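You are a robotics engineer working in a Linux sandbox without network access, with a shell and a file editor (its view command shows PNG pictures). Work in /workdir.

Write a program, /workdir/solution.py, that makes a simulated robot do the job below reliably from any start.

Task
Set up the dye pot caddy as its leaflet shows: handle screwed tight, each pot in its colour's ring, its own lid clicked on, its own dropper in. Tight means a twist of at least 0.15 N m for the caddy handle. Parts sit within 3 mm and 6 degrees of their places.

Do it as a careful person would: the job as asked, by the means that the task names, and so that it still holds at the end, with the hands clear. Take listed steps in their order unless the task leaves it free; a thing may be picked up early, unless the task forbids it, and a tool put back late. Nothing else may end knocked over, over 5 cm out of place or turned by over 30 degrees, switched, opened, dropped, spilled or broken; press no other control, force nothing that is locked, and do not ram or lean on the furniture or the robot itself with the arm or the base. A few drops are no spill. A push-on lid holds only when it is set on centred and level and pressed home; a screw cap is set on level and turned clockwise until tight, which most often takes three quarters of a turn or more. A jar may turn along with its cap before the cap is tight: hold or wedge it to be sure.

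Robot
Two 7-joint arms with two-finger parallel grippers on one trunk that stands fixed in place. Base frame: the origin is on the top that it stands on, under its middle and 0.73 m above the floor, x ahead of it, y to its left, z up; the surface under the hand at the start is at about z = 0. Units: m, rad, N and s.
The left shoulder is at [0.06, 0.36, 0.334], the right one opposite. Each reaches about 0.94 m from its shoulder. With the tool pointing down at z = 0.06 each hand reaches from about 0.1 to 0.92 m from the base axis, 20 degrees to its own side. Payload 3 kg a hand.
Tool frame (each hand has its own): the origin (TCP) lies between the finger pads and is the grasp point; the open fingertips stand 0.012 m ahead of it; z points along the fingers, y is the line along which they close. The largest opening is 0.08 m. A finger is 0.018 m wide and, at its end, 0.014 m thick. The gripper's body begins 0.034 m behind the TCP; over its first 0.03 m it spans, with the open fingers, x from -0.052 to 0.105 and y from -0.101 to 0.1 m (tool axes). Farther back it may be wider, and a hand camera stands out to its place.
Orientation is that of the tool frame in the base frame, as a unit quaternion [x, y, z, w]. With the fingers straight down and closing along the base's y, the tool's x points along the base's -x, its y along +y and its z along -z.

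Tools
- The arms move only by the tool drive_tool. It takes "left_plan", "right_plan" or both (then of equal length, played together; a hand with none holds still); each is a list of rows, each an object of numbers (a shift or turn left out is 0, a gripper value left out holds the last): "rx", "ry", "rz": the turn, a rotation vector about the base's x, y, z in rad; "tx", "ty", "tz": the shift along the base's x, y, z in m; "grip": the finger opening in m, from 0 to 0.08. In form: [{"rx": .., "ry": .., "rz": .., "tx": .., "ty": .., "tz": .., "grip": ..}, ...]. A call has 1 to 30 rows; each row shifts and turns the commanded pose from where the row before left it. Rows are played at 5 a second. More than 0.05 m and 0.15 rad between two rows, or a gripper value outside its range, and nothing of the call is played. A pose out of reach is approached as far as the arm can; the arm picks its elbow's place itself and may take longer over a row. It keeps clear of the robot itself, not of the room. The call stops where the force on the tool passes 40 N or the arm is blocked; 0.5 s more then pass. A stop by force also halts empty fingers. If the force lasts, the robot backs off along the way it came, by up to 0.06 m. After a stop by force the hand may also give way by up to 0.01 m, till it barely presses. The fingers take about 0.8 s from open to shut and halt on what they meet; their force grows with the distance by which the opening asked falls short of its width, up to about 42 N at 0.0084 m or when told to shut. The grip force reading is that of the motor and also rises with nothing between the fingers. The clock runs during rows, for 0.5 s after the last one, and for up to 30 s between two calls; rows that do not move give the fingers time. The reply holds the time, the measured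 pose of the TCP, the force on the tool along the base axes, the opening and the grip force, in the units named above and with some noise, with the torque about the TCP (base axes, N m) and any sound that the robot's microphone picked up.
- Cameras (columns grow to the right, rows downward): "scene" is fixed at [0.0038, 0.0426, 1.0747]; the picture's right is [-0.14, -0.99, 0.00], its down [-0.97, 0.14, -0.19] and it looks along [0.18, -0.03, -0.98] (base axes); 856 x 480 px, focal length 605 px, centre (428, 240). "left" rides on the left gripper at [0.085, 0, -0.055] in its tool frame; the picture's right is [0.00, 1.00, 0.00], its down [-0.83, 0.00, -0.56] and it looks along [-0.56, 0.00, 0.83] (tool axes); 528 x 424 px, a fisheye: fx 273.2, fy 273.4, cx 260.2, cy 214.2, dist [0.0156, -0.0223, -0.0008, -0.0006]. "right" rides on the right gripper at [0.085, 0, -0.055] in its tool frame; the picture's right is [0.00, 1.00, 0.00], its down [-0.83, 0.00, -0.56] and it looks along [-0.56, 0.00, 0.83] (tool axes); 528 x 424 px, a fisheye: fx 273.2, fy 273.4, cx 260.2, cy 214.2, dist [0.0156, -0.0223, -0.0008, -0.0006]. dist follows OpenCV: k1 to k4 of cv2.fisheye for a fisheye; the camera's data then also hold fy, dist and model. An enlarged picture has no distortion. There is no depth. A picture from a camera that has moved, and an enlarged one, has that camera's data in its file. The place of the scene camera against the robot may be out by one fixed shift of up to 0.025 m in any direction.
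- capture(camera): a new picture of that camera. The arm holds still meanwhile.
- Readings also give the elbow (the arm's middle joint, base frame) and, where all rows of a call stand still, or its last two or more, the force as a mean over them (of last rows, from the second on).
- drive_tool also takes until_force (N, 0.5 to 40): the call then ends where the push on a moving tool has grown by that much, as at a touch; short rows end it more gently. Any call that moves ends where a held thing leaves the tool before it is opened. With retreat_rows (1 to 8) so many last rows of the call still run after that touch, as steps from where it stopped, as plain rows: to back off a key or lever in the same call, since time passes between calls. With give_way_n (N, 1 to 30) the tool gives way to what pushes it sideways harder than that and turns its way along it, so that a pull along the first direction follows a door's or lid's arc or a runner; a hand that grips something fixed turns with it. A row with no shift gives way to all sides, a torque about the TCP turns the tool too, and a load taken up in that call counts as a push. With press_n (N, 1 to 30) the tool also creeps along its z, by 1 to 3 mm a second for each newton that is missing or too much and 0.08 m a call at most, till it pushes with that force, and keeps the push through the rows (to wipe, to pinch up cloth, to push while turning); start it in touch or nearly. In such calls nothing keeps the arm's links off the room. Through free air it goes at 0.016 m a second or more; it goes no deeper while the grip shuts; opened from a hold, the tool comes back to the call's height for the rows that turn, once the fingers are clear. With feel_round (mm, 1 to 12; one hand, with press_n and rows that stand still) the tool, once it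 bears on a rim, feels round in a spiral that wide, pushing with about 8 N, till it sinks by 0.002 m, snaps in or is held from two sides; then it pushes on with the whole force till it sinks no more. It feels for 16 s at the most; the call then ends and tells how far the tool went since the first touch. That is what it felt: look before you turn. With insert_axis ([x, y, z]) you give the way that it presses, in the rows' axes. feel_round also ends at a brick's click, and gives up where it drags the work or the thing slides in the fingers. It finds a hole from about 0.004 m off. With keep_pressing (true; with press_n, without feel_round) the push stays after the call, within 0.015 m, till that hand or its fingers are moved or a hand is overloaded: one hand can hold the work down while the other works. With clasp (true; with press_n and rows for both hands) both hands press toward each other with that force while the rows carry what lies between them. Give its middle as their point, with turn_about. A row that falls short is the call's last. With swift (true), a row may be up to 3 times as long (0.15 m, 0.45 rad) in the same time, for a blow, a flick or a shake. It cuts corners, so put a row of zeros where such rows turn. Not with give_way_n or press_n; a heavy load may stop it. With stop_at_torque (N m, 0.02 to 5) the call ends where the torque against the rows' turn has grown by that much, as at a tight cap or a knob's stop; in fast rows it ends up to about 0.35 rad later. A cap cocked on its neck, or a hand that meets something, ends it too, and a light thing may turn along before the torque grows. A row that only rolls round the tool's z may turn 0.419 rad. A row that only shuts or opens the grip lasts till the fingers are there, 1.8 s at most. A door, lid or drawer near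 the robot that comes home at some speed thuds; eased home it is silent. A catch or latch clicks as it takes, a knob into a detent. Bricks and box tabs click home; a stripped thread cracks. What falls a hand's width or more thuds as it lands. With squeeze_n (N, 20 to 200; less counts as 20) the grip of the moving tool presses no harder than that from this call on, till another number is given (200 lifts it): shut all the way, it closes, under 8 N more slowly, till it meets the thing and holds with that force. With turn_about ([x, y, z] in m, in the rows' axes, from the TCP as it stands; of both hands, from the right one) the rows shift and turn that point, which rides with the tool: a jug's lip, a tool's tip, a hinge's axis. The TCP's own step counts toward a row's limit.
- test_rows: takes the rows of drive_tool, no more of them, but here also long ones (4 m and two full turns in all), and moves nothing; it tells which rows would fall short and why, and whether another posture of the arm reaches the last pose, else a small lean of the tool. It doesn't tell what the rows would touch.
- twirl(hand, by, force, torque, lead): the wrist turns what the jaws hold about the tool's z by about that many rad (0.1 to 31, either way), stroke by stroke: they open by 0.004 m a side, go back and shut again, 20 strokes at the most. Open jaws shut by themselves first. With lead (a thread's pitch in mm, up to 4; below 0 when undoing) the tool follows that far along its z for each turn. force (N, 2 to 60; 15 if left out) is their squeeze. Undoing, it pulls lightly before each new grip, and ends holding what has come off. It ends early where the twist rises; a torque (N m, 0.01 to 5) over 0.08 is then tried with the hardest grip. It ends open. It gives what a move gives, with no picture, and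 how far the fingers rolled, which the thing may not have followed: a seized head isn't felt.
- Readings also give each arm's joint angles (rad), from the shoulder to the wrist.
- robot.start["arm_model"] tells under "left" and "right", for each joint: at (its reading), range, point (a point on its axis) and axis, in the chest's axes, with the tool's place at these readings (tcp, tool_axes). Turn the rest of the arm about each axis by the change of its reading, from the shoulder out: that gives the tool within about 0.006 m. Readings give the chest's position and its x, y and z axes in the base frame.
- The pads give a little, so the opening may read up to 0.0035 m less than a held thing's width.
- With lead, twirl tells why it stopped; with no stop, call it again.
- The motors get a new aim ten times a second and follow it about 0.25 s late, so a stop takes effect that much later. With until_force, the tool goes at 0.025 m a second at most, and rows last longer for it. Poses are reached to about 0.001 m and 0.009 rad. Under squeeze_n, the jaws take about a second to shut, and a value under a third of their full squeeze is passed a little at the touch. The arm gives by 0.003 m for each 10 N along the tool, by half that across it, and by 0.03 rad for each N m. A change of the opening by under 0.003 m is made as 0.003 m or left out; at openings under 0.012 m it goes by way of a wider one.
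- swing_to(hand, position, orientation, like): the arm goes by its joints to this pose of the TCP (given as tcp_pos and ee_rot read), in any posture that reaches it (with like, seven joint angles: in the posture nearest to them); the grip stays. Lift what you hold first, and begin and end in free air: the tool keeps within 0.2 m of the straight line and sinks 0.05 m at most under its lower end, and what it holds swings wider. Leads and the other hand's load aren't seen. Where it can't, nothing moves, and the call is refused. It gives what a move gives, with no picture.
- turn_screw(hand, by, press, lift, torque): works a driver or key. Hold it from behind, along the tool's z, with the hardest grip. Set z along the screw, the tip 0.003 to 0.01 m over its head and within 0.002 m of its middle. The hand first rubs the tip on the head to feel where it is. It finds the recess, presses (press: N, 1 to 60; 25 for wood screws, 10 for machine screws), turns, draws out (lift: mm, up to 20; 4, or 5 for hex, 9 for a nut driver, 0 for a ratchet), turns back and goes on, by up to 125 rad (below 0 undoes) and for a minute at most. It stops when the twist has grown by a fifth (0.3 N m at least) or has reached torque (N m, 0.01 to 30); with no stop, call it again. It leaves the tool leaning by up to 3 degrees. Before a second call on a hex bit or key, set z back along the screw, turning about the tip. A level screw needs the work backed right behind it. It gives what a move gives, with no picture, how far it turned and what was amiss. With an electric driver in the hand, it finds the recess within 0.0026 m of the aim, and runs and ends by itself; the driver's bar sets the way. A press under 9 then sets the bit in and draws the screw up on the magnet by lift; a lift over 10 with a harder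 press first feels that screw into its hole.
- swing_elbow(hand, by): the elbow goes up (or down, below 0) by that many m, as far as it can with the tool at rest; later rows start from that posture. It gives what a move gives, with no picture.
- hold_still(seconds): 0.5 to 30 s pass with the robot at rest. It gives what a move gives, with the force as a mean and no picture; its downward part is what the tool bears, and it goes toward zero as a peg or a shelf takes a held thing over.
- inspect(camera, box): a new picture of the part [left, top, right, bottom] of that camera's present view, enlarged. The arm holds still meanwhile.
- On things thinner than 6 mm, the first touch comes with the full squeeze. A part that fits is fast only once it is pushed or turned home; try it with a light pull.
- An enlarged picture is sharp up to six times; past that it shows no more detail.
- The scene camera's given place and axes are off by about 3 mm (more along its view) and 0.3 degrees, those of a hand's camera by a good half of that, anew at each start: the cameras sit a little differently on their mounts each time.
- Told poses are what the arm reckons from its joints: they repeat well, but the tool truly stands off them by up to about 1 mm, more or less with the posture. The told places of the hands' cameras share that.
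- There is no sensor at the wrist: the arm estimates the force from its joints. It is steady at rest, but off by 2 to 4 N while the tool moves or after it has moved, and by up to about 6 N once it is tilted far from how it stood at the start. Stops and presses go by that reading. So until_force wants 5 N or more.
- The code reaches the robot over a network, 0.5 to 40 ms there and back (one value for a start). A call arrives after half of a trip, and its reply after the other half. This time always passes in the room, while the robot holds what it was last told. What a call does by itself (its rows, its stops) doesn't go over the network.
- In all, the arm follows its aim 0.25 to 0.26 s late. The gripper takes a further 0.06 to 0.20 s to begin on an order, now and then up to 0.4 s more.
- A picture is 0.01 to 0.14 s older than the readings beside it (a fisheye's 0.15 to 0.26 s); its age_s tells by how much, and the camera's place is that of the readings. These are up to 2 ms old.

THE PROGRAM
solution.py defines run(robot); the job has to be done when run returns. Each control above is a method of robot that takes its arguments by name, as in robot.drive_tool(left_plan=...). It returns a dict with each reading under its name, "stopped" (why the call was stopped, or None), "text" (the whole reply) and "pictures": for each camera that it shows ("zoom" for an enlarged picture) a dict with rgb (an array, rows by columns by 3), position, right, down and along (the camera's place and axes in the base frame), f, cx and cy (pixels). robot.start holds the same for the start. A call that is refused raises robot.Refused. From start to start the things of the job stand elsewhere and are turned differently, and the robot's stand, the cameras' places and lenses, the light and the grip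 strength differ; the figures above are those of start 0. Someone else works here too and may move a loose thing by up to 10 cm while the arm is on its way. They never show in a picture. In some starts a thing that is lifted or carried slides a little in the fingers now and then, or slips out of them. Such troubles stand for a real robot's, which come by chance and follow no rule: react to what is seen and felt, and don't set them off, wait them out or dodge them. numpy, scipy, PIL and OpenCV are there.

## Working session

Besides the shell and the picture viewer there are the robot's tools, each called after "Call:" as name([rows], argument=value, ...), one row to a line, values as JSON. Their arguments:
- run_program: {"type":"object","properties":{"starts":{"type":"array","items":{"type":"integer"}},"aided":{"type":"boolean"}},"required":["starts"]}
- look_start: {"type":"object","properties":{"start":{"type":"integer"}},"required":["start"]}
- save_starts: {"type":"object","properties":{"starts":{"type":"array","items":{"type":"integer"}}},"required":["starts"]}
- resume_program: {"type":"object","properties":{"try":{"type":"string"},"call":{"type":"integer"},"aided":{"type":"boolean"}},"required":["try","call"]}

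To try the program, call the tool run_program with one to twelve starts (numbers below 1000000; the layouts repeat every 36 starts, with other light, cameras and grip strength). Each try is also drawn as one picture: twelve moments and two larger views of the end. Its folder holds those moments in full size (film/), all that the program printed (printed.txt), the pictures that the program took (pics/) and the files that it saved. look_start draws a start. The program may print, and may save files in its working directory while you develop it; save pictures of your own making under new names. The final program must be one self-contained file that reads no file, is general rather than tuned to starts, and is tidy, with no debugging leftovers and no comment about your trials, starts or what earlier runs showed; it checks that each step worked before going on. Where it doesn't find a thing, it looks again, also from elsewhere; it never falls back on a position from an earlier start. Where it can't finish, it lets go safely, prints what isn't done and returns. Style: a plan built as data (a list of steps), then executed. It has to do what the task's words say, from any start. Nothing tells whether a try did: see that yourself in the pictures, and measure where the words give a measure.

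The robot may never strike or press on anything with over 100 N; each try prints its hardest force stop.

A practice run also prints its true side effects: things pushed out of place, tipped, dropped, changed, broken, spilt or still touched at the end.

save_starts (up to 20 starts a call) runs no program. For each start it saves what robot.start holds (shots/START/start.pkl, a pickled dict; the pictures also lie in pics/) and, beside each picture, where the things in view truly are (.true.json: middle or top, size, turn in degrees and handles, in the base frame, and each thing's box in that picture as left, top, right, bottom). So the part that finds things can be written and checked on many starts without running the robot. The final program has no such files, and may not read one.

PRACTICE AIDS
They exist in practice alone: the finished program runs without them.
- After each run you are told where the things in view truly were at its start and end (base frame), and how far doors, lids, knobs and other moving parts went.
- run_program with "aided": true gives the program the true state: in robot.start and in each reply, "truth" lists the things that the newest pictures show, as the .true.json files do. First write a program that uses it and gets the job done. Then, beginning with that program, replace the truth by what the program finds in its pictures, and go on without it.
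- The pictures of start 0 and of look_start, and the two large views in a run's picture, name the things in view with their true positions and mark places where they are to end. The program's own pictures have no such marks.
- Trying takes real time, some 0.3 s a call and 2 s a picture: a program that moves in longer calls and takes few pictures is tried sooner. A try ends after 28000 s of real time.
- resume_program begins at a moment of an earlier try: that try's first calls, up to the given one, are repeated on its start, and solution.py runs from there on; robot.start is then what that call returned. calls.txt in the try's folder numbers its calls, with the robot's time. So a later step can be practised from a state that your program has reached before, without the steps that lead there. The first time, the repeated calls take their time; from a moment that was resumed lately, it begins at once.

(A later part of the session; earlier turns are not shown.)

```bash
cd /workdir; cat dev/parts/70_job.py
```

```text
# ----------------------------------------------------------------------------------------- the job

def circles_of(model, pose):
    return np.concatenate([placed(pose @ offset, surface(profile)[2][:, ::6]).reshape(-1, 3)
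                           for _, profile, offset in model])


def other_than(hand):
    return HANDS[1 - HANDS.index(hand)]


@dataclass
class Hold:
    """A part between the fingers."""
    part: Part
    grasp: Grasp
    pose: np.ndarray        # in the tool's frame
    origin: np.ndarray      # where it was taken from


class Job:
    """The skills that the steps of the plan are made of."""

    def __init__(self, robot):
        self.arms, self.world = Arms(robot), World()
        self.hand = HANDS[0]                # the hand at work; the other one is parked
        self.hold = None                    # what that hand holds
        self.opening = .08                  # the finger gap at which it lets go
        self.way_out = None                 # the pose to which it has to go back before it can swing
        self.failed = []                    # hands and postures from which it did not go on well
        self.fresh = False                  # nothing has been touched since the last survey
        self.turned = 0.                    # how far the handle has been screwed

    @property
    def tool(self):
        return self.arms.tool(self.hand)

    # Getting about

    def room(self, hand, gap, but=(), hold=None, parked=True):
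        other = PARKED if parked else self.arms.joints(other_than(hand))
        return Room(hand, self.world.solids(but), other, gap, *([load_balls(hold.part, hold.pose)] if hold else []))

    def travel(self, hand, goal):
        """Swing an arm to a posture, round everything that is known."""
        arms, refused = self.arms, []
        room = self.room(hand, arms.gap(hand), hold=self.hold if hand == self.hand else None, parked=False)
        for _ in range(4):
            if np.abs(arms.joints(hand) - goal).max() < (.1 if goal is PARKED else .02):
                return
            for joints in route(room, arms.joints(hand), goal, refused):
                try:
                    arms.swing(hand, joints)
                except Blocked:
                    refused.append(np.r_[arms.joints(hand), joints])
                self.check_hold()
                if np.abs(arms.joints(hand) - joints).max() > .2:
                    break
            else:
                return
        raise Blocked('the arm does not take the posture asked for')

    def use(self, hand):
        self.travel(other_than(hand), PARKED)
        self.hand = hand

    def untried(self, options):
        return [one for one in options
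                if not any(hand == one.hand and length(joints - one.joints) < .4 for hand, joints in self.failed)]

    def take_stance(self, options):
        """Go to the look-out of the best stance that the robot can carry through, if there is one."""
        def cost(stance):
            return stance.cost + .1 * length((stance.joints - self.arms.joints(stance.hand)) * [1, 1, 1, 1, 1, 1, .5])

        for _ in range(4):
            stance = min(self.untried(options), key=cost, default=None)
            if stance is None:
                break
            self.use(stance.hand)
            if stance.grasp:
                self.opening = stance.grasp.opening
                self.arms.grip(self.hand, self.opening)
            try:
                self.travel(self.hand, stance.joints)
                self.arms.check_path(self.hand, stance.path)
                return stance
            except Blocked:
                self.failed.append((stance.hand, stance.joints))
        return None

    def check_hold(self):
        if self.hold and self.arms.gap(self.hand) < self.hold.grasp.width / 2:
            part, self.hold = self.hold.part, None
            raise Trouble(f'the {part} slipped out of the fingers')

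    def glide(self, goal, within=.003):
        try:
            self.arms.glide(self.hand, goal, within)
        finally:
            self.check_hold()

    def back_out(self):
        if self.way_out is not None:
            goal, self.way_out = self.way_out, None
            self.glide(goal, .005)

    # Looking

    def raise_hands(self):
        """From wherever they start, bring the open hands up over everything."""
        for hand in HANDS:
            tool = self.arms.tool(hand)
            self.arms.glide(hand, shifted(tool, UP * max(.38 - tool[2, 3], 0)), .01)
            self.arms.glide(hand, shifted(self.arms.tool(hand), [min(.5 - tool[0, 3], 0), 0, 0]), .01)

    def look_round(self, views):
        pictures = []
        for hand in (self.hand, other_than(self.hand)):
            self.use(hand)
            self.arms.grip(hand, .08)
            room = self.room(hand, .08)
            for point, yaw, tilt in views:
                found = postures(hand, mirrored(hand, tool_pose(point, yaw * DEG, tilt * DEG)))
                found = found[room.of_arm(found) > .02] if len(found) else found
                if len(found):
                    with suppress(Blocked):
                        self.travel(hand, found[np.argmin(strain(found))])
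                        pictures.append(self.arms.picture(hand))
        return pictures

    def survey(self, thorough=False):
        """Look over the whole table with both hands and find everything, from more places where that is needed."""
        pictures = self.look_round(VIEWS)
        if thorough or self.world.read(pictures):
            self.world.read(pictures + self.look_round(MORE_VIEWS))
        if self.world.caddy is None or self.world.leaflet is None:
            raise Trouble('the caddy or its leaflet is not in sight')
        self.fresh = True

    def check_surroundings(self):
        """Make sure that nothing has been put under the hand since the last survey."""
        if self.fresh:
            return
        picture, known = self.arms.picture(self.hand), self.world.known() + self.world.others
        colours = [colour for colour in COLOURS if not self.hold or colour != self.hold.part.colour]
        rows, columns = np.nonzero(strange_pixels(picture, accounted_for(picture, known), colours))
        points = picture.on_level(np.c_[columns, rows], .03)
        if (length((points - picture.tool[:3, 3])[:, :2]) < .15).sum() > 250:
            raise Trouble('something has been moved')

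    def close_up(self, model, pose):
        """An enlarged picture of a model; the held part and the handle on the caddy count as in the way."""
        picture, handle = self.arms.picture(self.hand, circles_of(model, pose)), self.world.handle
        if self.hold:
            picture.hide(self.hold.part.whole_model, picture.tool @ self.hold.pose)
        if handle.home:
            picture.hide(handle.model, self.world.place_of(handle))
        return picture

    def look_at(self, part):
        """Measure a loose part from close by. Gives how far it is from where it was thought to be."""
        pose, picture = part.pose, self.arms.picture(self.hand, circles_of(part.model, part.pose))
        guesses = [pose]
        if part.lying:
            guesses.append(pose_of(2 * part.middle(pose) * [1, 1, 0], about_z(np.pi)) @ pose)
        spread = [.006, .006, .0003, 0, 0, .1 if part.lying else 0]
        fits = [fit([picture], part.model, guess, spread, CLOSE_REACHES, part.middle(guess)) for guess in guesses]
        scores = [agreement(picture, part.model, one, .0009) for one in fits]
        if max(scores) < .4:
            raise Trouble(f'the {part} is not where it was')
        part.pose = fits[np.argmax(scores)]
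        return length(placed(part.pose - pose, UP * part.spec.grip))

    def look_in_hand(self):
        """Measure how the held part sits between the fingers; it may have slid or swung there."""
        def fitted(swing, freedom):
            spread = np.array([.001 * freedom, .0003, .001 * freedom, .004, .04 if part.spec.tube or swing else .012, 0])
            guess = tool @ pose_of(0, about_y(swing * DEG)) @ self.hold.pose
            pose = fit([picture], model, guess, np.kron(np.eye(2), tool[:3, :3]) * spread,
                       CLOSE_REACHES[freedom == 1:], tool[:3, 3])
            return agreement(picture, model, pose, .0005) - .15 * (freedom > 1), pose

        part, model, tool = self.hold.part, self.hold.part.whole_model, self.tool
        picture = self.arms.picture(self.hand, circles_of(model, tool @ self.hold.pose))
        found = [fitted(0, 1)]
        if found[0][0] < .75:
            found += [fitted(swing, 5) for swing in (0, -6, 6, -13, 13, -22, 22)]
        score, pose = max(found, key=lambda one: one[0])
        moved = length(placed(pose - tool @ self.hold.pose, [[0, 0, 0], UP * part.spec.height])).max()
        if score > .4 and (part.spec.tube or moved > .0025):    # a smaller change is within the error of this look
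            self.hold.pose = np.linalg.inv(tool) @ pose

    def look_at_caddy(self, colours=COLOURS):
        """Measure the caddy from close by, by these rings and what is in them."""
        world, model = self.world, self.world.caddy_model(colours)
        picture = self.close_up(model, world.caddy)
        caddy = fit([picture], model, world.caddy, [.006, .006, .0003, 0, 0, .05 * (len(colours) > 1)], CLOSE_REACHES)
        if agreement(picture, model, caddy, .0009) < .4:
            raise Trouble('the caddy is not where it was')
        world.caddy = caddy
        return picture

    def look_at_place(self, part):
        """Measure the place where a part is to go; a pot has some play in its ring."""
        picture = self.look_at_caddy(COLOURS if part.kind == 'handle' else [part.colour])
        place = self.world.place_of(part)
        for below in self.world.under(part)[-1:]:
            top = fit([picture], below.model, self.world.place_of(below), [.001, .001, .0003, 0, 0, 0], (.002, .001))
            place[:2, 3] = top[:2, 3]
        return place

    def check_home(self, part):
        """Make sure by sight that a part has stayed in its ring or on its pot."""
        picture = self.close_up(self.world.caddy_model([part.colour]), self.world.caddy)
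        if self.world.sighting([picture], part) < -.05:
            part.home = False
            raise Trouble(f'the {part} has not stayed in its place')

    # Choosing how

    def picking(self, part, hand, grasp):
        paths = []
        for tool in grasp.tools:
            if abs(tool[2, 1]) < .01:
                paths.append(path_to(tool, UP * APPROACH))
            if tool[2, 2] > -.99 and (part.lying or not part.spec.tube):
                paths.append(path_to(tool, -APPROACH * tool[:3, 2]))
        paths, solids = np.array(paths), self.world.solids([part])
        if not part.spec.tube:
            balls = load_balls(part, part.pose)
            ways = paths[:, :-1, None, :3, 3] - paths[:, -1:, None, :3, 3]
            paths = paths[(distance_to(solids, balls[:, :3] + ways) - balls[:, 3]).min((1, 2))
                          > min((distance_to(solids, balls[:, :3]) - balls[:, 3]).min() - .001, TIGHT)]
        return self.untried(stances(self.room(hand, grasp.opening, [part]), self.room(hand, grasp.opening), paths))

    def placing(self, hand, hold, place):
        part = hold.part
        rooms = (self.room(hand, hold.grasp.opening, [part] + self.world.under(part)),
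                 self.room(hand, hold.grasp.width, [part], hold))
        with_view, without = placing_paths(part, hold.pose, place)
        return (self.untried(stances(*rooms, with_view))
                or [replace(one, cost=one.cost + 1) for one in self.untried(stances(*rooms, without))])

    def onward(self, part, poses, places, steepest):
        """The first few of these poses on the table from which a part could go on to one of the places."""
        before, found, solids = part.pose, [], self.world.solids([part])
        for part.pose in poses:
            balls = load_balls(part, part.pose)
            if ((distance_to(solids, balls[:, :3]) - balls[:, 3]).min() > .02
                    and self.ways_to(part, places, steepest, enough=1)):
                found.append(part.pose)
                if len(found) == 4:
                    break
        part.pose = before
        return found

    def free_spots(self, part, avoid=None):
        """Places on the table, in front of the leaflet, to stand a part on for a while; the roomiest first."""
        middle = np.array([.38, self.world.leaflet[1, 3], .01])
        points = middle + [(x, y, 0) for x in np.arange(-.22, .18, .02) for y in np.arange(-.40, .41, .02)]
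        points = points if avoid is None else points[length(points - avoid) > .2]
        room = distance_to(self.world.solids([part]), points)
        spots = []
        for point in points[np.argsort(.15 * length((points - middle) * [1, .5, 0]) - np.minimum(room, .11))]:
            if len(spots) < 12 and all(length(point[:2] - spot[:2, 3]) > .07 for spot in spots):
                spots.append(pose_of(point * [1, 1, 0]))
        return self.onward(part, spots, [self.world.place_of(part)], part.spec.steepest)

    def ways_to(self, part, places, steepest=np.pi, enough=np.inf):
        """Stances for taking a part so that it can then be set on one of these places."""
        found = []
        for grasp, hand in itertools.product(grasps(part), HANDS):
            if not places or len(found) >= enough or grasp.penalty > min([one.cost for one in found], default=np.inf):
                break
            if (np.linalg.inv(grasp.tools[0]) @ part.pose)[2, 2] > -np.cos(steepest):
                continue
            picks = self.picking(part, hand, grasp)
            if not picks:
                continue
            if part.lying:
                picks = [pick for pick in picks if np.allclose(pick.path[-1], picks[0].path[-1])]
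            hold = Hold(part, grasp, np.linalg.inv(picks[0].path[-1]) @ part.pose, part.pose)
            for end in itertools.islice(filter(None, (self.placing(hand, hold, place) for place in places)), 1):
                extra = grasp.penalty + end[0].cost + .3 * (hand != self.hand)
                found += [replace(pick, cost=pick.cost + extra, grasp=grasp) for pick in picks]
        return found

    def next_move(self, part):
        """The part to take next on this part's way home, the stances for it, and the spots where it is put down."""
        options = self.ways_to(part, [self.world.place_of(part)], part.spec.steepest)
        if options:
            return part, options, []
        spots = [] if part.spec.tube else self.free_spots(part)
        options = self.ways_to(part, spots, 70 * DEG)
        if options:
            return part, options, spots
        middle = placed(part.pose, UP * part.spec.height / 2) * [1, 1, 0]
        if part.lying:
            turned = [spot @ pose_of(0, about_z(yaw)) @ shifted(part.pose, -middle)
                      for spot in spots for yaw in YAWS[::6]]
            places = self.onward(part, turned, spots, 70 * DEG)
            options = self.ways_to(part, places)
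            if options:
                return part, options, places
        others = [one for one in self.world.parts if one.kind in ('pot', 'lid') and one is not part and not one.home
                  and one.pose is not None and length(one.pose[:3, 3] - middle) < .18]
        for other in sorted(others, key=lambda one: length(one.pose[:3, 3] - middle) - one.spec.height):
            spots = self.free_spots(other, middle)
            options = self.ways_to(other, spots, 70 * DEG)
            if options:
                return other, options, spots
        self.failed.clear()
        raise Blocked(f'the {part} cannot be taken so that it fits its place')

    # Handling

    def reach(self, part, stance):
        """Bring the open fingers from the look-out round a part. Tells whether it lies as was thought."""
        def path():
            moved, point = part.pose @ np.linalg.inv(planned), stance.path[-1, :3, 3]
            return pose_of(placed(moved, point), about_z(heading(moved[:, 0]))) @ pose_of(-point) @ stance.path

        arms, planned = self.arms, part.pose
        if self.look_at(part) > .015:
            return False
        self.fresh, self.way_out = False, path()[0]
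        self.glide(path()[2], .001)
        for _ in range(2):
            if arms.miss(self.hand, path()[-1]) > .003:
                arms.feel(self.hand, path()[-1], 9)
        if arms.miss(self.hand, path()[-1]) > .003:
            raise Trouble(f'the fingers met something on the way to the {part}')
        if self.look_at(part) > .008:
            return False
        self.glide(path()[-1], .0015)
        return True

    def take(self, part, options):
        """Try to pick a part up."""
        stance = self.take_stance(options)
        if stance is None:
            return
        self.check_surroundings()
        self.failed.append((stance.hand, stance.joints))
        if self.reach(part, stance):
            pose = np.linalg.inv(self.tool) @ part.pose
            self.arms.grip(self.hand, 0, squeeze_n=part.spec.squeeze)
            if abs(self.arms.gap(self.hand) - stance.grasp.width) > .004:
                raise Trouble(f'the fingers did not close on the {part}')
            pose[1, 3] -= placed(pose, UP * np.linalg.inv(pose)[2, 3])[1]
            self.hold, part.pose = Hold(part, stance.grasp, pose, part.pose), None
        self.failed.pop()
        self.back_out()
        if self.hold:
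            self.look_in_hand()

    def tool_for(self, place):
        """The tool's pose, turned no more than needed, that sets the held part on a place."""
        now = self.tool @ self.hold.pose
        across = np.cross(now[:3, 2], place[:3, 2])
        turn = turn_by(across / np.sinc(np.arctan2(length(across), now[:3, 2] @ place[:3, 2]) / np.pi))
        return pose_of(place[:3, 3], turn @ now[:3, :3]) @ np.linalg.inv(self.hold.pose)

    def height_over(self, place):
        return (self.tool @ self.hold.pose)[2, 3] - place[2, 3]

    def lower(self, place, entry):
        """Bring the held part over a place, then down by feel; entry is how high over it the first touch can be."""
        self.fresh, self.way_out = False, shifted(self.tool_for(place), UP * self.height_over(place))
        self.glide(self.way_out, .006)
        if self.hold.part.spec.tube:    # its pale tip stands out best just above the colour of the lid
            self.glide(shifted(self.tool_for(place), UP * (entry + .014)))
            self.look_in_hand()
        self.glide(shifted(self.tool_for(place), UP * (entry + .009)), .0008)
        self.arms.feel(self.hand, shifted(self.tool_for(place), UP * -.006), 7)
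        self.check_hold()

    def let_go(self):
        """Open the fingers and draw them off the part."""
        self.hold = None
        self.arms.ease(self.hand)
        tool = self.tool
        upright = tool[2, 2] < -np.cos(42 * DEG) and abs(tool[2, 1]) < .1
        self.way_out = shifted(tool, APPROACH * (UP if upright else -tool[:3, 2]))
        self.arms.grip(self.hand, self.opening)
        self.back_out()

    def put_down(self, places):
        """Set the held part on one of these places on the table."""
        part = self.hold.part
        for place in places:
            if self.take_stance(self.placing(self.hand, self.hold, place)):
                self.check_surroundings()
                self.look_in_hand()
                self.lower(place, BLOCK_TOP if part.spec.tube and not lies(place) else .002)
                if self.height_over(place) > .004:
                    self.arms.feel(self.hand, shifted(self.tool_for(place), UP * -.006), 10)
                if self.height_over(place) < .012:
                    part.pose = place
                    return self.let_go()
                self.back_out()
        raise Blocked(f'there is no room to put the {part} down')

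    def put_back(self):
        self.fresh = True
        part = self.hold.part
        self.put_down([self.hold.origin] + ([] if part.spec.tube else self.free_spots(part)))

    def fetch(self, part):
        """Get a part into a hand that can bring it home, by way of free spots where that is needed."""
        for _ in range(12):
            if part.pose is None:
                raise Trouble(f'the {part} is not in sight')
            taken, options, spots = self.next_move(part)
            self.take(taken, options)
            if self.hold and not spots:
                return
            if self.hold:
                self.put_down(spots)
                self.failed.clear()
        raise Blocked(f'the {part} cannot be taken so that it fits its place')

    def seat(self, part, place, feel_round):
        """Push the held part home and tell whether it is: by its depth, or by the click of a lid."""
        def home():
            self.check_hold()
            if part.kind == 'lid':
                return (any('snap' in sound for sound in self.arms.heard)
                        or self.arms.push(self.hand) > 22 and self.height_over(place) < .001)
            return self.height_over(place) < min(depth / 2, .007)

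        depth = part.spec.entry - part.spec.seat
        self.arms.heard.clear()
        self.lower(place, depth)
        if part.spec.tube and self.height_over(place) > depth - .02:
            return False
        pushes = (18, 27) if part.kind == 'lid' else (7,)
        for force in pushes:
            if not home():
                self.arms.press(self.hand, force)
        if feel_round and not part.spec.tube and not home():
            self.arms.press(self.hand, pushes[0], feel_round=4)
        return home()

    def free_turn(self, room, way):
        """How far the wrist can turn the tool, clockwise (way = -1) or back (way = 1)."""
        sign = way if self.hand == 'left' else -way
        joints = self.arms.joints(self.hand) + np.outer(np.arange(.1, 5, .1) * sign, np.eye(7)[6])
        free = (room.of_arm(joints) > .008) & (joints[:, 6] > LOWEST[6] + .3) & (joints[:, 6] < HIGHEST[6] - .3)
        return .1 * np.cumprod(free).sum()

    def stroke(self, knob, angle, step):
        """Grip the knob, press on it and turn it clockwise. Tells whether the twist ended the turn."""
        arms, spec = self.arms, self.world.handle.spec
        self.glide(tool_pose(knob, heading(self.tool[:, 1]) - np.pi / 2, 0), .001)
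        arms.grip(self.hand, 0, squeeze_n=spec.squeeze)
        if abs(arms.gap(self.hand) - spec.width) > .004:
            raise Trouble('the fingers did not close on the handle')
        arms.press(self.hand, 12)
        before = arms.joints(self.hand)
        stopped = arms.roll(self.hand, -angle, step, press_n=12, stop_at_torque=TWIST)
        self.turned += abs(arms.joints(self.hand) - before)[6]
        arms.ease(self.hand)
        return 'torque' in (stopped or '')

    # The steps

    def start(self):
        self.raise_hands()
        self.survey()

    def fit_part(self, part):
        if part.home:
            return
        if not self.hold:
            self.fetch(part)
        for attempt in range(3):
            if not self.take_stance(self.placing(self.hand, self.hold, self.world.place_of(part))):
                raise Blocked(f'the arm cannot bring the {part} to its place')
            self.check_surroundings()
            self.look_in_hand()
            if self.seat(part, self.look_at_place(part), feel_round=attempt > 0):
                part.home = True
                self.failed.clear()
                self.let_go()
                if part.kind != 'handle':
                    self.check_home(part)
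                return
            self.back_out()
        raise Trouble(f'the {part} does not go home')

    def tighten(self):
        """Screw the handle down, stroke by stroke, till two strokes running end at the full twist."""
        arms, handle = self.arms, self.world.handle
        self.fit_part(handle)
        handle.pose = self.world.place_of(handle)
        grasp = grasps(handle)[0]
        stance = self.take_stance([replace(one, cost=one.cost + .3 * (hand != self.hand), grasp=grasp)
                                   for hand in HANDS for one in self.picking(handle, hand, grasp)])
        if not stance:
            raise Blocked('no arm reaches the handle on the caddy')
        self.look_at_caddy()
        knob = placed(self.world.place_of(handle), UP * (handle.spec.grip - .003))
        self.way_out = pose_of(knob + UP * APPROACH, stance.path[-1, :3, :3])
        self.glide(shifted(self.way_out, UP * -.04), .001)
        arms.feel(self.hand, shifted(self.way_out, UP * -APPROACH), 9)
        room, tight, early = self.room(self.hand, .05, [handle]), 0, 0
        while tight < 2:
            arms.grip(self.hand, .05)
            if not tight:
                arms.roll(self.hand, self.free_turn(room, 1), .4)
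            self.way_out = shifted(self.tool, UP * APPROACH)
            if self.turned > 2 * THREAD:
                handle.home, self.turned = False, 0.
                raise Trouble('the handle turns and turns without getting tight')
            left = THREAD - 1.5 - self.turned
            angle, step = (1., .06) if tight else (left, .25) if left > .5 else (2.8, .1)
            tight = tight + 1 if self.stroke(knob, min(angle, self.free_turn(room, -1), 4.5), step) else 0
            if tight and self.turned < THREAD / 2 and early < 2:    # cocked on its thread: undo it
                arms.roll(self.hand, min(self.turned + .5, self.free_turn(room, 1)), .2)
                tight, early, self.turned = 0, early + 1, 0.
        arms.grip(self.hand, .05)
        self.way_out = shifted(self.tool, UP * APPROACH)
        self.back_out()
        self.look_at_caddy()

    def withdraw(self):
        """Back out of wherever the hand is, and empty it."""
        if not self.hold:
            self.arms.grip(self.hand, max(self.arms.gap(self.hand), self.opening))
        self.back_out()
        if self.hold:
            self.put_back()

    def recover(self, thorough):
        self.withdraw()
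        self.survey(thorough)

    def finish(self):
        self.withdraw()
        for hand in (self.hand, other_than(self.hand)):
            self.travel(hand, PARKED)
```

```bash
cd /workdir; cat dev/parts/80_plan.py; cat dev/tail.py
```

```text
# ---------------------------------------------------------------------------------------- the plan

@dataclass(eq=False)
class Step:
    stage: int          # the stages are taken in their order; within one, the order is free
    words: str
    action: object
    failures: int = 0
    done: bool = False


def plan_for(job):
    """The leaflet's steps."""
    world = job.world
    plan = [Step(0, 'look over the table', job.start),
            Step(1, 'stand the handle on its stud', partial(job.fit_part, world.handle)),
            Step(2, 'screw the handle tight', job.tighten)]
    for stage, kind, words in ((3, 'pot', 'set the {} in its ring'), (4, 'lid', 'click the {} on'),
                               (5, 'dropper', 'put the {} in')):
        plan += [Step(stage, words.format(part), partial(job.fit_part, part))
                 for part in world.parts if part.kind == kind]
    return plan


def execute(job, plan):
    """Take the steps till all are done or one keeps failing. After trouble, everything is looked at anew."""
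    upset = False
    while not all(step.done for step in plan):
        step = min((step for step in plan if not step.done), key=lambda step: (step.stage, step.failures))
        if step.failures == ATTEMPTS:
            return
        try:
            if upset and step.stage:
                job.recover(thorough=step.failures > 1)
            step.action()
            step.done, upset = True, False
        except Trouble as trouble:
            print(f'{step.words}: {trouble}')
            step.failures, upset = step.failures + 1, True


def run(robot):
    job = Job(robot)
    plan = plan_for(job)
    execute(job, plan)
    try:
        job.finish()
    except Trouble as trouble:
        print('The hands are not parked:', trouble)
    for step in plan:
        if not step.done:
            print('NOT DONE:', step.words)
    if all(step.done for step in plan):
        print('The caddy is set up.')


# ---- debug harness (not part of the final program)
import time as _time, traceback as _tb, pickle as _pk
np.set_printoptions(precision=4, suppress=True, linewidth=200)
_L = open('log.txt', 'w'); _S = {'n': 0, 'truth': [], 'job': None}
def _log(*a):
    job = _S['job']; sc = _S.pop('scores', None)
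    print('%4d %6.1f' % (_S['n'], job.arms.now['time'] if job else 0), *a, *(['score', *sc] if sc else []), file=_L, flush=True)
def _true(kind, point):
    name = {'handle': 'caddy handle', 'pot': 'dye pot', 'lid': 'pot lid', 'dropper': 'dropper', 'caddy': 'pot caddy'}[kind]
    c = [t for t in _S['truth'] if t['name'] == name]
    if not c: return ''
    t = min(c, key=lambda t: length(np.array(t['centre']) - point))
    return 'ERR %s tilt %s' % (((point - t['centre']) * 1e3).round(1), t.get('tilt')) + (' yaw %s' % t.get('yaw') if kind == 'caddy' else '')
def _mid(part, pose): return placed(pose, UP * part.spec.height / 2)
_call = Arms.call
def _c(self, name, **k):
    try: r = _call(self, name, **k)
    except Trouble as e:
        _log('   REFUSED', str(e)[:200]); raise
    _S['n'] += 1
    if r.get('truth'): _S['truth'] = r['truth']
    h = k.get('hand') or k.get('camera') or ('left' if 'left_plan' in k else 'right')
    o = {a: b for a, b in k.items() if not a.endswith('_plan') and a not in ('hand', 'position', 'orientation', 'like', 'camera', 'insert_axis')}
    if name in ('drive_tool', 'swing_to', 'twirl'):
        rows = k.get(h + '_plan', [])
        d = np.sum([[x.get(a, 0) for a in ('tx', 'ty', 'tz', 'rx', 'ry', 'rz')] for x in rows], 0) if rows else ''
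        _log('   ', name[:5], h[0], d if name != 'swing_to' else 'dq %.2f' % np.abs(self.joints(h) - k['like']).max(), o or '', '-> p', self.tool(h)[:3, 3], 'F', np.round(r[h + '_force'], 0),
             'gap', r[h + '_finger_gap'], 'STOP: ' + r['stopped'] if r['stopped'] else '', 'HEARD ' + str(r['heard']) if r.get('heard') else '',
             'tq %s' % r[h + '_wrist_torque'] if 'stop_at_torque' in k else '')
    elif name != 'hold_still': _log('   ', name, h[0], o or '', 'SHORT ' + r[h + ' hand would fall short'] if r.get(h + ' hand would fall short') else '')
    return r
Arms.call = _c
def _wrap(name, before=None, after=None):
    f = getattr(Job, name)
    def g(self, *a, **k):
        _S['job'] = self; t0 = _time.process_time()
        if before: _log(name, before(self, *a))
        try: r = f(self, *a, **k)
        except Trouble as e:
            if not getattr(e, 'seen', 0): _log(name, 'TROUBLE', e)
            e.seen = 1; raise
        if after: _log(name, after(self, r, *a), 'cpu %.1f' % (_time.process_time() - t0) if _time.process_time() - t0 > 4 else '')
        return r
    setattr(Job, name, g)
def _state(job):
    W = job.world
    return {'parts': [(p.pose, p.home) for p in W.parts], 'caddy': W.caddy, 'leaflet': W.leaflet, 'block': W.block, 'others': list(W.others), 'hand': job.hand, 'turned': job.turned}
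def _world(job):
    W = job.world
    _pk.dump(_state(job), open('world%03d.pkl' % _S['n'], 'wb'))
    return ' '.join('%s:%s' % (p.colour[0] + p.kind[0].upper(), 'H' if p.home else None if p.pose is None else str(_mid(p, p.pose)[:2].round(3)) + 'L' * int(p.lying)) for p in W.parts) + ' caddy %s %.1f' % (W.caddy[:2, 3], heading(W.caddy[:, 0]) / DEG)
def _tilt(T): return 'yaw %.0f tilt %.0f roll %.0f' % (heading(T[:, 1]) / DEG - 90, np.arctan2(T[2, 0], -T[2, 2]) / DEG, np.arcsin(T[2, 1]) / DEG)
def _inhand(s):
    d = s.hold.pose; o = _S['ih']; g = UP * s.hold.part.spec.grip
    return 'by %s swing %.1f lean %.1f %s' % ((placed(d - o, g) * 1e3).round(1), (np.arctan2(d[0, 2], -d[2, 2]) - np.arctan2(o[0, 2], -o[2, 2])) / DEG, lean_of(s.tool @ d) / DEG, _true(s.hold.part.kind, _mid(s.hold.part, s.tool @ d)))
_wrap('start'); _wrap('finish', lambda s: '==========')
_wrap('survey', None, lambda s, r, *a: _world(s))
_wrap('fit_part', lambda s, p: (_world(s), '========== %s' % p)[1], lambda s, r, p: 'done')
_wrap('tighten', lambda s: '==========', lambda s, r: 'turned %.1f' % s.turned)
_wrap('recover', lambda s, *a: '!!!!!!')
_wrap('check_surroundings'); _wrap('travel'); _wrap('glide')
_wrap('take', lambda s, p, o: '%s %d options' % (p, len(o)), lambda s, r, p, o: bool(s.hold))
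_wrap('put_down', lambda s, p: p[0][:3, 3] if p else None)
_wrap('take_stance', None, lambda s, r, o: '%s %s cost %.2f q %s' % (r.hand, _tilt(r.path[-1]), r.cost, r.joints.round(2)) if r else 'NONE of %d' % len(o))
_wrap('look_at', None, lambda s, r, p: '%s moved %.1f %s' % (p, r * 1e3, _true(p.kind, _mid(p, p.pose))))
_wrap('look_in_hand', None, lambda s, r: _inhand(s))
_lih = Job.look_in_hand
def _lih2(s): _S['ih'] = s.hold.pose; return _lih(s)
Job.look_in_hand = _lih2
_wrap('look_at_caddy', None, lambda s, r, *a: '%s %.1f %s' % (s.world.caddy[:3, 3], heading(s.world.caddy[:, 0]) / DEG, _true('caddy', s.world.caddy[:3, 3] + [0, 0, .019])))
_wrap('check_home', None, lambda s, r, p: '%s' % (_true(p.kind, _mid(p, s.world.place_of(p)))))
_wrap('seat', None, lambda s, r, p, place: '%s height %.1f mm, off %s' % (r, s.height_over(place) * 1e3, (((s.tool @ s.hold.pose)[:2, 3] - place[:2, 3]) * 1e3).round(1)))
_run = run
def run(robot):
    try: _run(robot)
    except Exception:
        _log(_tb.format_exc()); print(_tb.format_exc()[-600:])
    _log('END cpu %.0f' % _time.process_time())
_P = []; _picture = Arms.picture
def _pic(self, hand, of=None):
    p = _picture(self, hand, of); job = _S['job']; W = job.world
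    by = [f.name for f in _tb.extract_stack() if f.name in ('look_round', 'check_surroundings', 'look_at', 'look_in_hand', 'look_at_caddy', 'check_home')][-1]
    _P.append(dict(_state(job), n=_S['n'], hand=hand, tool=p.tool, gap=p.gap, white=self.cameras[hand][1], eye=self.cameras[hand][2], by=by,
                   held=W.parts.index(job.hold.part) if job.hold else None, in_hand=job.hold and job.hold.pose, truth=_S['truth']))
    _pk.dump(_P, open('pics.pkl', 'wb'))
    return p
Arms.picture = _pic
_agreement = agreement
def agreement(picture, model, pose, slack):
    r = _agreement(picture, model, pose, slack)
    if picture.dist is None: _S.setdefault('scores', []).append('%.2f' % r)
    return r
```

```bash
cd /workdir; ls runs | tail -12; grep -n "STOP" runs/025_start156/log.txt | grep -v "grown\|torque" | cut -c1-260; echo; awk '$1>=325 && $1<=345' runs/025_start156/log.txt | cut -c1-230
```

```text
024_start137
024_start139
024_start142
024_start143
025_start151
025_start154
025_start155
025_start156
025_start163
025_start173
025_start178
025_start179
56:  52   82.4     drive l [-0.      0.0002 -0.0171  0.0004 -0.0007 -0.0077] {'until_force': 7} -> p [ 0.4652 -0.3806  0.0263] F [-1. -1.  0.] gap 0.0216 STOP: stopped in row 6 (left hand): the force on the tool changed by as much as was asked; the commanded p
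82:  71  113.1     swing r dq 0.40  -> p [ 0.4515 -0.3524  0.1048] F [0. 1. 0.] gap 0.0 STOP: stopped (right hand): the held thing left the tool; the commanded pose is now the measured one  
157: 146  237.5     drive r [ 0.      0.0005 -0.017   0.0012  0.0048 -0.    ] {'until_force': 7} -> p [ 0.479  -0.3686  0.0807] F [-1. -1.  1.] gap 0.0208 STOP: stopped in row 5 (right hand): the force on the tool changed by as much as was asked; the commanded
188: 170  265.3     drive r [ 0.0007  0.0001 -0.025  -0.0027  0.006  -0.    ] {'until_force': 7} -> p [ 0.3877 -0.0141  0.1469] F [-1. -2.  1.] gap 0.0346 STOP: stopped in row 7 (right hand): the force on the tool changed by as much as was asked; the commanded
278: 243  393.1     drive r [ 0.0001 -0.     -0.0313 -0.0005 -0.0031  0.    ] {'until_force': 7} -> p [0.4336 0.0477 0.0547] F [-1. -0.  3.] gap 0.0507 STOP: stopped in row 8 (right hand): the force on the tool changed by as much as was asked; the commanded po
315: 269  421.3     drive r [-0.0006 -0.0002 -0.0312  0.0005 -0.0007  0.    ] {'until_force': 7} -> p [ 0.4509 -0.0623  0.0696] F [-1. -1.  2.] gap 0.0504 STOP: stopped in row 5 (right hand): the force on the tool changed by as much as was asked; the commanded
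328: 279  431.8     drive r [ 0.0006 -0.0001 -0.031   0.0009 -0.0024 -0.    ] {'until_force': 7} -> p [ 0.4512 -0.0624  0.0695] F [ 0. -0.  2.] gap 0.0504 STOP: stopped in row 8 (right hand): the force on the tool changed by as much as was asked; the commanded
363: 303  461.1     drive r [-0.0005 -0.0002 -0.0315  0.0052  0.0027 -0.    ] {'until_force': 7} -> p [0.3256 0.0293 0.0548] F [-1. -1.  2.] gap 0.0504 STOP: stopped in row 8 (right hand): the force on the tool changed by as much as was asked; the commanded po
397: 326  487.6     drive r [ 0.0001  0.0006 -0.031   0.0002  0.0015  0.    ] {'until_force': 7} -> p [ 0.3422 -0.0784  0.054 ] F [0. 0. 0.] gap 0.0499 STOP: stopped in row 8 (right hand): the force on the tool changed by as much as was asked; the commanded po
418: 340  506.5     drive r [0 0 0 0 0 0] {'squeeze_n': 30} -> p [0.1725 0.0655 0.026 ] F [-1. -1.  1.] gap 0.0273 STOP: stopped in row 1 (right hand): the force on the tool passed its limit at 40 N (the readings are from after the stop); the commanded pose is
470: 388  573.2     drive l [-0.0005  0.0002 -0.024   0.0002 -0.0013 -0.    ] {'until_force': 7} -> p [ 0.4501 -0.0628  0.0842] F [0. 0. 2.] gap 0.0169 STOP: stopped in row 7 (left hand): the force on the tool changed by as much as was asked; the commanded pos
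511: 418  616.3     drive r [ 0.0001 -0.0002 -0.0241  0.0016 -0.0053  0.    ] {'until_force': 7} -> p [0.3244 0.0314 0.0847] F [-2. -1.  2.] gap 0.0169 STOP: stopped in row 7 (right hand): the force on the tool changed by as much as was asked; the commanded po
552: 448  658.2     drive l [-0.0004  0.0004 -0.0241 -0.0003 -0.0004  0.    ] {'until_force': 7} -> p [ 0.3401 -0.0789  0.0848] F [0. 0. 2.] gap 0.0169 STOP: stopped in row 7 (left hand): the force on the tool changed by as much as was asked; the commanded pos
589: 474  692.9     drive l [ 0.0003  0.0001 -0.0245 -0.0059 -0.0023  0.    ] {'until_force': 7} -> p [0.4346 0.0492 0.0864] F [ 1. -0.  2.] gap 0.0164 STOP: stopped in row 6 (left hand): the force on the tool changed by as much as was asked; the commanded pos
628: 501  724.6     drive l [ 0.0002  0.     -0.075   0.0036  0.005  -0.    ] {'until_force': 7} -> p [0.4323 0.0474 0.1042] F [ 1. -1.  2.] gap 0.0205 STOP: stopped in row 19 (left hand): the force on the tool changed by as much as was asked; the commanded po
665: 526  755.1     drive l [-0.0004  0.0002 -0.0749 -0.0009  0.0049  0.    ] {'until_force': 7} -> p [ 0.4513 -0.062   0.103 ] F [0. 1. 2.] gap 0.0203 STOP: stopped in row 19 (left hand): the force on the tool changed by as much as was asked; the commanded po
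703: 552  786.2     drive l [-0.0005  0.0005 -0.0747  0.0009 -0.001   0.    ] {'until_force': 7} -> p [0.3232 0.0318 0.1051] F [ 1. -0.  1.] gap 0.0205 STOP: stopped in row 19 (left hand): the force on the tool changed by as much as was asked; the commanded po
740: 577  814.9     drive l [-0.0006 -0.     -0.0752  0.0002 -0.0003 -0.    ] {'until_force': 7} -> p [ 0.3413 -0.0785  0.1036] F [ 0. -1.  1.] gap 0.0203 STOP: stopped in row 19 (left hand): the force on the tool changed by as much as was asked; the commanded

 325  485.4     drive r [ 0.0005 -0.0006 -0.1157  0.0003  0.0013 -0.    ]  -> p [ 0.3421 -0.0794  0.079 ] F [-1. -1.  0.] gap 0.0499   
 326  487.6     drive r [ 0.0001  0.0006 -0.031   0.0002  0.0015  0.    ] {'until_force': 7} -> p [ 0.3422 -0.0784  0.054 ] F [0. 0. 0.] gap 0.0499 STOP: stopped in row 8 (right hand): the force on the tool changed by as much as w
 326  487.6 seat True height -0.0 mm, off [0.  0.4] 
 327  488.9     drive r [0 0 0 0 0 0]  -> p [ 0.3422 -0.0785  0.054 ] F [-0.  0.  0.] gap 0.0738   
 328  490.7     drive r [0.     0.0001 0.08   0.     0.     0.    ]  -> p [ 0.3424 -0.0784  0.1337] F [-0. -0.  0.] gap 0.0738   
 329  490.7     inspect r {'box': [179, 86, 339, 246]} 
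 329  490.7 check_home ERR [ 0.2 -1.   0.8] tilt 0  score 0.94 0.68
 329  490.7 fit_part done cpu 4.4
 329  490.7 fit_part ========== red lid
 329  490.7 take red lid 1164 options
 330  495.5     drive r [0 0 0 0 0 0]  -> p [ 0.3424 -0.0784  0.1336] F [-0. -0.  0.] gap 0.0398   
 331  496.9     swing r dq 0.02  -> p [ 0.3422 -0.079   0.2527] F [-0. -0.  0.] gap 0.0398   
 332  499.5     swing r dq 0.06  -> p [0.1708 0.0674 0.1055] F [-0.  0.  0.] gap 0.0398   
 333  499.5     test_rows r  
 333  499.5 take_stance right yaw 75 tilt 10 roll 0 cost 0.92 q [ 1.05  0.2   0.26  2.47 -0.09  0.65  0.07] 
 335  500.5     capture r  
 336  500.5     inspect r {'box': [200, 149, 320, 269]} 
 336  500.5 look_at red lid moved 2.8 ERR [ 0.2 -0.1 -0.6] tilt 0  score 0.93
 337  502.2     drive r [ 0.0013 -0.0022 -0.0359 -0.0016  0.0014 -0.0042]  -> p [0.1724 0.0648 0.0696] F [-1. -1.  1.] gap 0.0398   
 338  505.6     drive r [-0.0002  0.0001 -0.0444 -0.0017 -0.0006  0.006 ] {'until_force': 9} -> p [0.1726 0.0654 0.0257] F [-0. -1.  4.] gap 0.0398   
 339  505.6     inspect r {'box': [178, 195, 345, 361]} 
 339  505.6 look_at red lid moved 0.2 ERR [ 0.3  0.1 -0.5] tilt 0  score 0.93
 340  506.5     drive r [0 0 0 0 0 0] {'squeeze_n': 30} -> p [0.1725 0.0655 0.026 ] F [-1. -1.  1.] gap 0.0273 STOP: stopped in row 1 (right hand): the force on the tool passed its limit at 40 N (the readings are from after the st
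 340  506.5 take TROUBLE the fingers did not close on the red lid
 340  506.5 recover !!!!!!
 341  507.4     drive r [0 0 0 0 0 0]  -> p [0.1725 0.0655 0.0259] F [-1. -1.  1.] gap 0.0403   
 342  509.1     drive r [-0.0003 -0.0006  0.0793  0.0065 -0.0025 -0.004 ]  -> p [0.172 0.065 0.105] F [-1.  0.  0.] gap 0.0403   
 343  510.5     drive r [0 0 0 0 0 0]  -> p [0.172 0.065 0.105] F [-1.  0.  0.] gap 0.0801   
 344  511.9     swing r dq 0.05  -> p [0.3139 0.0113 0.2315] F [-1.  0. -0.] gap 0.0801   
 345  514.5     swing r dq 0.01  -> p [ 0.3997 -0.5399  0.3204] F [0. 0. 0.] gap 0.0801   
```

```bash
cd /workdir; awk '/tighten =====/{f=1} f{print} /tighten turned/{exit}' runs/025_start173/log.txt | cut -c1-250
```

```text
  79  110.1 tighten ==========
  79  110.1 fit_part ========== handle
  79  110.1 fit_part done 
  80  111.3     swing r dq 0.01  -> p [0.3112 0.0555 0.227 ] F [ 0.  0. -1.] gap 0.0597   
  81  111.3     test_rows r  
  81  111.3 take_stance right yaw -248 tilt 0 roll 0 cost 0.05 q [ 0.71 -0.04  0.32  2.41  0.02  0.77 -0.95] 
  82  111.3     inspect r {'box': [147, 11, 378, 241]} 
  82  111.3 look_at_caddy [0.3108 0.0557 0.0004] -84.0 ERR [-0.2 -1.3  0.4] tilt 0 yaw -84.0  score 0.90
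  83  113.0     drive r [-0.0004  0.0002 -0.0426 -0.0006 -0.0044  0.0029]  -> p [0.3118 0.0562 0.1846] F [0. 0. 1.] gap 0.0597   
  84  114.3     drive r [-0.001  -0.0005 -0.0002 -0.0039  0.005  -0.006 ]  -> p [0.3106 0.0559 0.1845] F [ 0. -2. -1.] gap 0.0597   
  85  117.4     drive r [ 0.0002 -0.0002 -0.0401  0.005  -0.0033  0.004 ] {'until_force': 9} -> p [0.3105 0.0559 0.145 ] F [-1. -1.  0.] gap 0.0597   
  86  118.5     drive r [0 0 0 0 0 0]  -> p [0.3105 0.0559 0.145 ] F [-1. -1.  0.] gap 0.0496   
  87  120.7     drive r [0.  0.  0.  0.  0.  2.4]  -> p [0.3101 0.0556 0.1448] F [-0. -2.  0.] gap 0.0496   
  88  122.0     drive r [0 0 0 0 0 0] {'squeeze_n': 200} -> p [0.3104 0.0557 0.1448] F [ 0. -2.  0.] gap 0.0343   
  89  123.8     drive r [0 0 0 0 0 0] {'press_n': 12} -> p [0.3106 0.0558 0.1448] F [-3. -7. 14.] gap 0.0343   
  90  131.1     drive r [ 0.   0.   0.   0.   0.  -4.5] {'press_n': 12, 'stop_at_torque': 0.3} -> p [0.3123 0.0568 0.1438] F [-1. -1. 11.] gap 0.0343   tq [-0.2, -0.32, -0.04]
  91  132.2     drive r [0.     0.     0.0026 0.     0.     0.    ]  -> p [0.3121 0.0566 0.1438] F [1. 1. 6.] gap 0.0343   
  92  133.8     drive r [0 0 0 0 0 0]  -> p [0.3121 0.0566 0.1437] F [-3. -1.  0.] gap 0.0503   
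  93  136.9     drive r [0.  0.  0.  0.  0.  4.4]  -> p [0.3101 0.0555 0.1403] F [-1.  0. -0.] gap 0.0503   
  94  138.2     drive r [ 0.0007  0.0002  0.0041 -0.0006 -0.0028 -0.    ]  -> p [0.3111 0.0557 0.145 ] F [-1. -1. -1.] gap 0.0503   
  95  139.6     drive r [0 0 0 0 0 0] {'squeeze_n': 200} -> p [0.3107 0.0559 0.145 ] F [-1. -1. -1.] gap 0.0347   
  96  141.3     drive r [0 0 0 0 0 0] {'press_n': 12} -> p [0.3108 0.056  0.145 ] F [-4. -5. 12.] gap 0.0347   
  97  145.8     drive r [ 0.   0.   0.   0.   0.  -4.5] {'press_n': 12, 'stop_at_torque': 0.3} -> p [0.3119 0.0565 0.1441] F [-2. -1. 10.] gap 0.0347   tq [-0.13, 0.11, -0.03]
  98  147.0     drive r [0.     0.     0.0025 0.     0.     0.    ]  -> p [0.3118 0.0564 0.1441] F [-0.  0.  6.] gap 0.0347   
  99  148.9     drive r [0 0 0 0 0 0]  -> p [0.3118 0.0564 0.1441] F [-1. -1. -1.] gap 0.0496   
 100  152.1     drive r [0.  0.  0.  0.  0.  4.5]  -> p [0.3107 0.0562 0.1407] F [-1. -1. -1.] gap 0.0496   
 101  153.4     drive r [ 0.0001 -0.0005  0.0037 -0.0049  0.004  -0.    ]  -> p [0.3108 0.0553 0.1449] F [-2.  1. -2.] gap 0.0496   
 102  154.5     drive r [0 0 0 0 0 0] {'squeeze_n': 200} -> p [0.3105 0.0555 0.1449] F [-3.  1. -2.] gap 0.0347   
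 103  156.2     drive r [0 0 0 0 0 0] {'press_n': 12} -> p [0.3106 0.0556 0.1449] F [-8. -5. 14.] gap 0.0347   
 104  157.4     drive r [ 0.   0.   0.   0.   0.  -4.5] {'press_n': 12, 'stop_at_torque': 0.3} -> p [0.3103 0.0559 0.1447] F [-3. -1.  0.] gap 0.0347 STOP: stopped in row 3 (right hand): the torque grew by the amount asked; the commanded pose is now 
 105  158.7     drive r [0.  0.  0.  0.  0.  0.5]  -> p [0.3107 0.0555 0.1448] F [ 0. -1. -1.] gap 0.0347   
 106  159.8     drive r [0 0 0 0 0 0]  -> p [0.3107 0.0555 0.1447] F [-0. -1. -1.] gap 0.0496   
 107  160.8     drive r [0.  0.  0.  0.  0.  0.1]  -> p [0.3105 0.0559 0.1447] F [-0.  0. -2.] gap 0.0496   
 108  162.1     drive r [0 0 0 0 0 0] {'squeeze_n': 200} -> p [0.3108 0.0558 0.1448] F [ 2. -0. -1.] gap 0.0343   
 109  163.9     drive r [0 0 0 0 0 0] {'press_n': 12} -> p [0.3106 0.0559 0.1445] F [-2. -5. 13.] gap 0.0343   
 110  170.8     drive r [ 0.   0.   0.   0.   0.  -4.5] {'press_n': 12, 'stop_at_torque': 0.3} -> p [0.3117 0.0567 0.1436] F [ 2. -0. 10.] gap 0.0345   tq [-0.11, -0.15, -0.04]
 111  171.9     drive r [0.     0.     0.0025 0.     0.     0.    ]  -> p [0.3117 0.0567 0.1436] F [3. 2. 6.] gap 0.0345   
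 112  173.5     drive r [0 0 0 0 0 0]  -> p [0.3117 0.0567 0.1435] F [-1.  0. -0.] gap 0.0495   
 113  176.6     drive r [0.  0.  0.  0.  0.  4.4]  -> p [0.31   0.0558 0.1406] F [-0.  0.  1.] gap 0.0495   
 114  177.9     drive r [ 0.0008 -0.0001  0.0038  0.0051 -0.0038 -0.    ]  -> p [0.3112 0.0556 0.1447] F [-1.  0.  1.] gap 0.0495   
 115  179.1     drive r [0 0 0 0 0 0] {'squeeze_n': 200} -> p [0.3107 0.0558 0.1446] F [-3.  0.  1.] gap 0.0345   
 116  180.8     drive r [0 0 0 0 0 0] {'press_n': 12} -> p [0.3107 0.0559 0.1446] F [-5. -6. 14.] gap 0.0345   
 117  189.3     drive r [ 0.   0.   0.   0.   0.  -4.5] {'press_n': 12, 'stop_at_torque': 0.3} -> p [0.3122 0.0566 0.1437] F [-1. -2. 12.] gap 0.0345   tq [-0.2, 0.21, 0.07]
 118  190.5     drive r [0.     0.     0.0029 0.     0.     0.    ]  -> p [0.312  0.0564 0.1437] F [-1. -1.  8.] gap 0.0345   
 119  192.0     drive r [0 0 0 0 0 0]  -> p [0.312  0.0565 0.1436] F [-1. -1.  0.] gap 0.0505   
 120  195.2     drive r [0.  0.  0.  0.  0.  4.4]  -> p [0.3113 0.0553 0.1404] F [-2.  1. -0.] gap 0.0505   
 121  196.5     drive r [-0.0005  0.0004  0.004  -0.0011  0.0017 -0.    ]  -> p [0.3102 0.0558 0.1447] F [-1.  0. -0.] gap 0.0505   
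 122  197.8     drive r [0 0 0 0 0 0] {'squeeze_n': 200} -> p [0.3104 0.0558 0.1447] F [-1. -0.  0.] gap 0.0343   
 123  199.6     drive r [0 0 0 0 0 0] {'press_n': 12} -> p [0.3105 0.0559 0.1447] F [-4. -5. 12.] gap 0.0343   
 124  201.2     drive r [ 0.   0.   0.   0.   0.  -4.5] {'press_n': 12, 'stop_at_torque': 0.3} -> p [0.3107 0.0568 0.1442] F [-1. -1.  2.] gap 0.0343 STOP: stopped in row 6 (right hand): the torque grew by the amount asked; the commanded pose is now 
 125  202.4     drive r [0 0 0 0 0 0]  -> p [0.3106 0.0567 0.1441] F [-1. -1.  0.] gap 0.0503   
 126  203.7     drive r [ 0.0002 -0.001   0.0003 -0.0062  0.0037  0.    ]  -> p [0.3107 0.0561 0.1449] F [-1. -1.  0.] gap 0.0503   
 127  205.0     drive r [0 0 0 0 0 0] {'squeeze_n': 200} -> p [0.3106 0.0565 0.1448] F [-1.  1.  0.] gap 0.0343   
 128  206.8     drive r [0 0 0 0 0 0] {'press_n': 12} -> p [0.3106 0.0566 0.1448] F [-3. -2. 13.] gap 0.0343   
 129  208.0     drive r [ 0.  0.  0.  0.  0. -1.] {'press_n': 12, 'stop_at_torque': 0.3} -> p [0.3107 0.0565 0.1448] F [-1.  0. -1.] gap 0.0343 STOP: stopped in row 3 (right hand): the torque grew by the amount asked; the commanded pose is now the me
 130  209.1     drive r [0 0 0 0 0 0]  -> p [0.3106 0.0564 0.1446] F [-1. -1. -0.] gap 0.0503   
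 131  210.9     drive r [0.   0.   0.08 0.   0.   0.  ]  -> p [0.3103 0.0562 0.2253] F [-2. -1. -0.] gap 0.0503   
 132  210.9     inspect r {'box': [144, 18, 365, 240]} 
 132  210.9 look_at_caddy [0.3106 0.0553 0.0013] -80.4 ERR [ 0.6 -1.7  1.3] tilt 0 yaw -81.0  score 0.91
 132  210.9 tighten turned 9.8 
```

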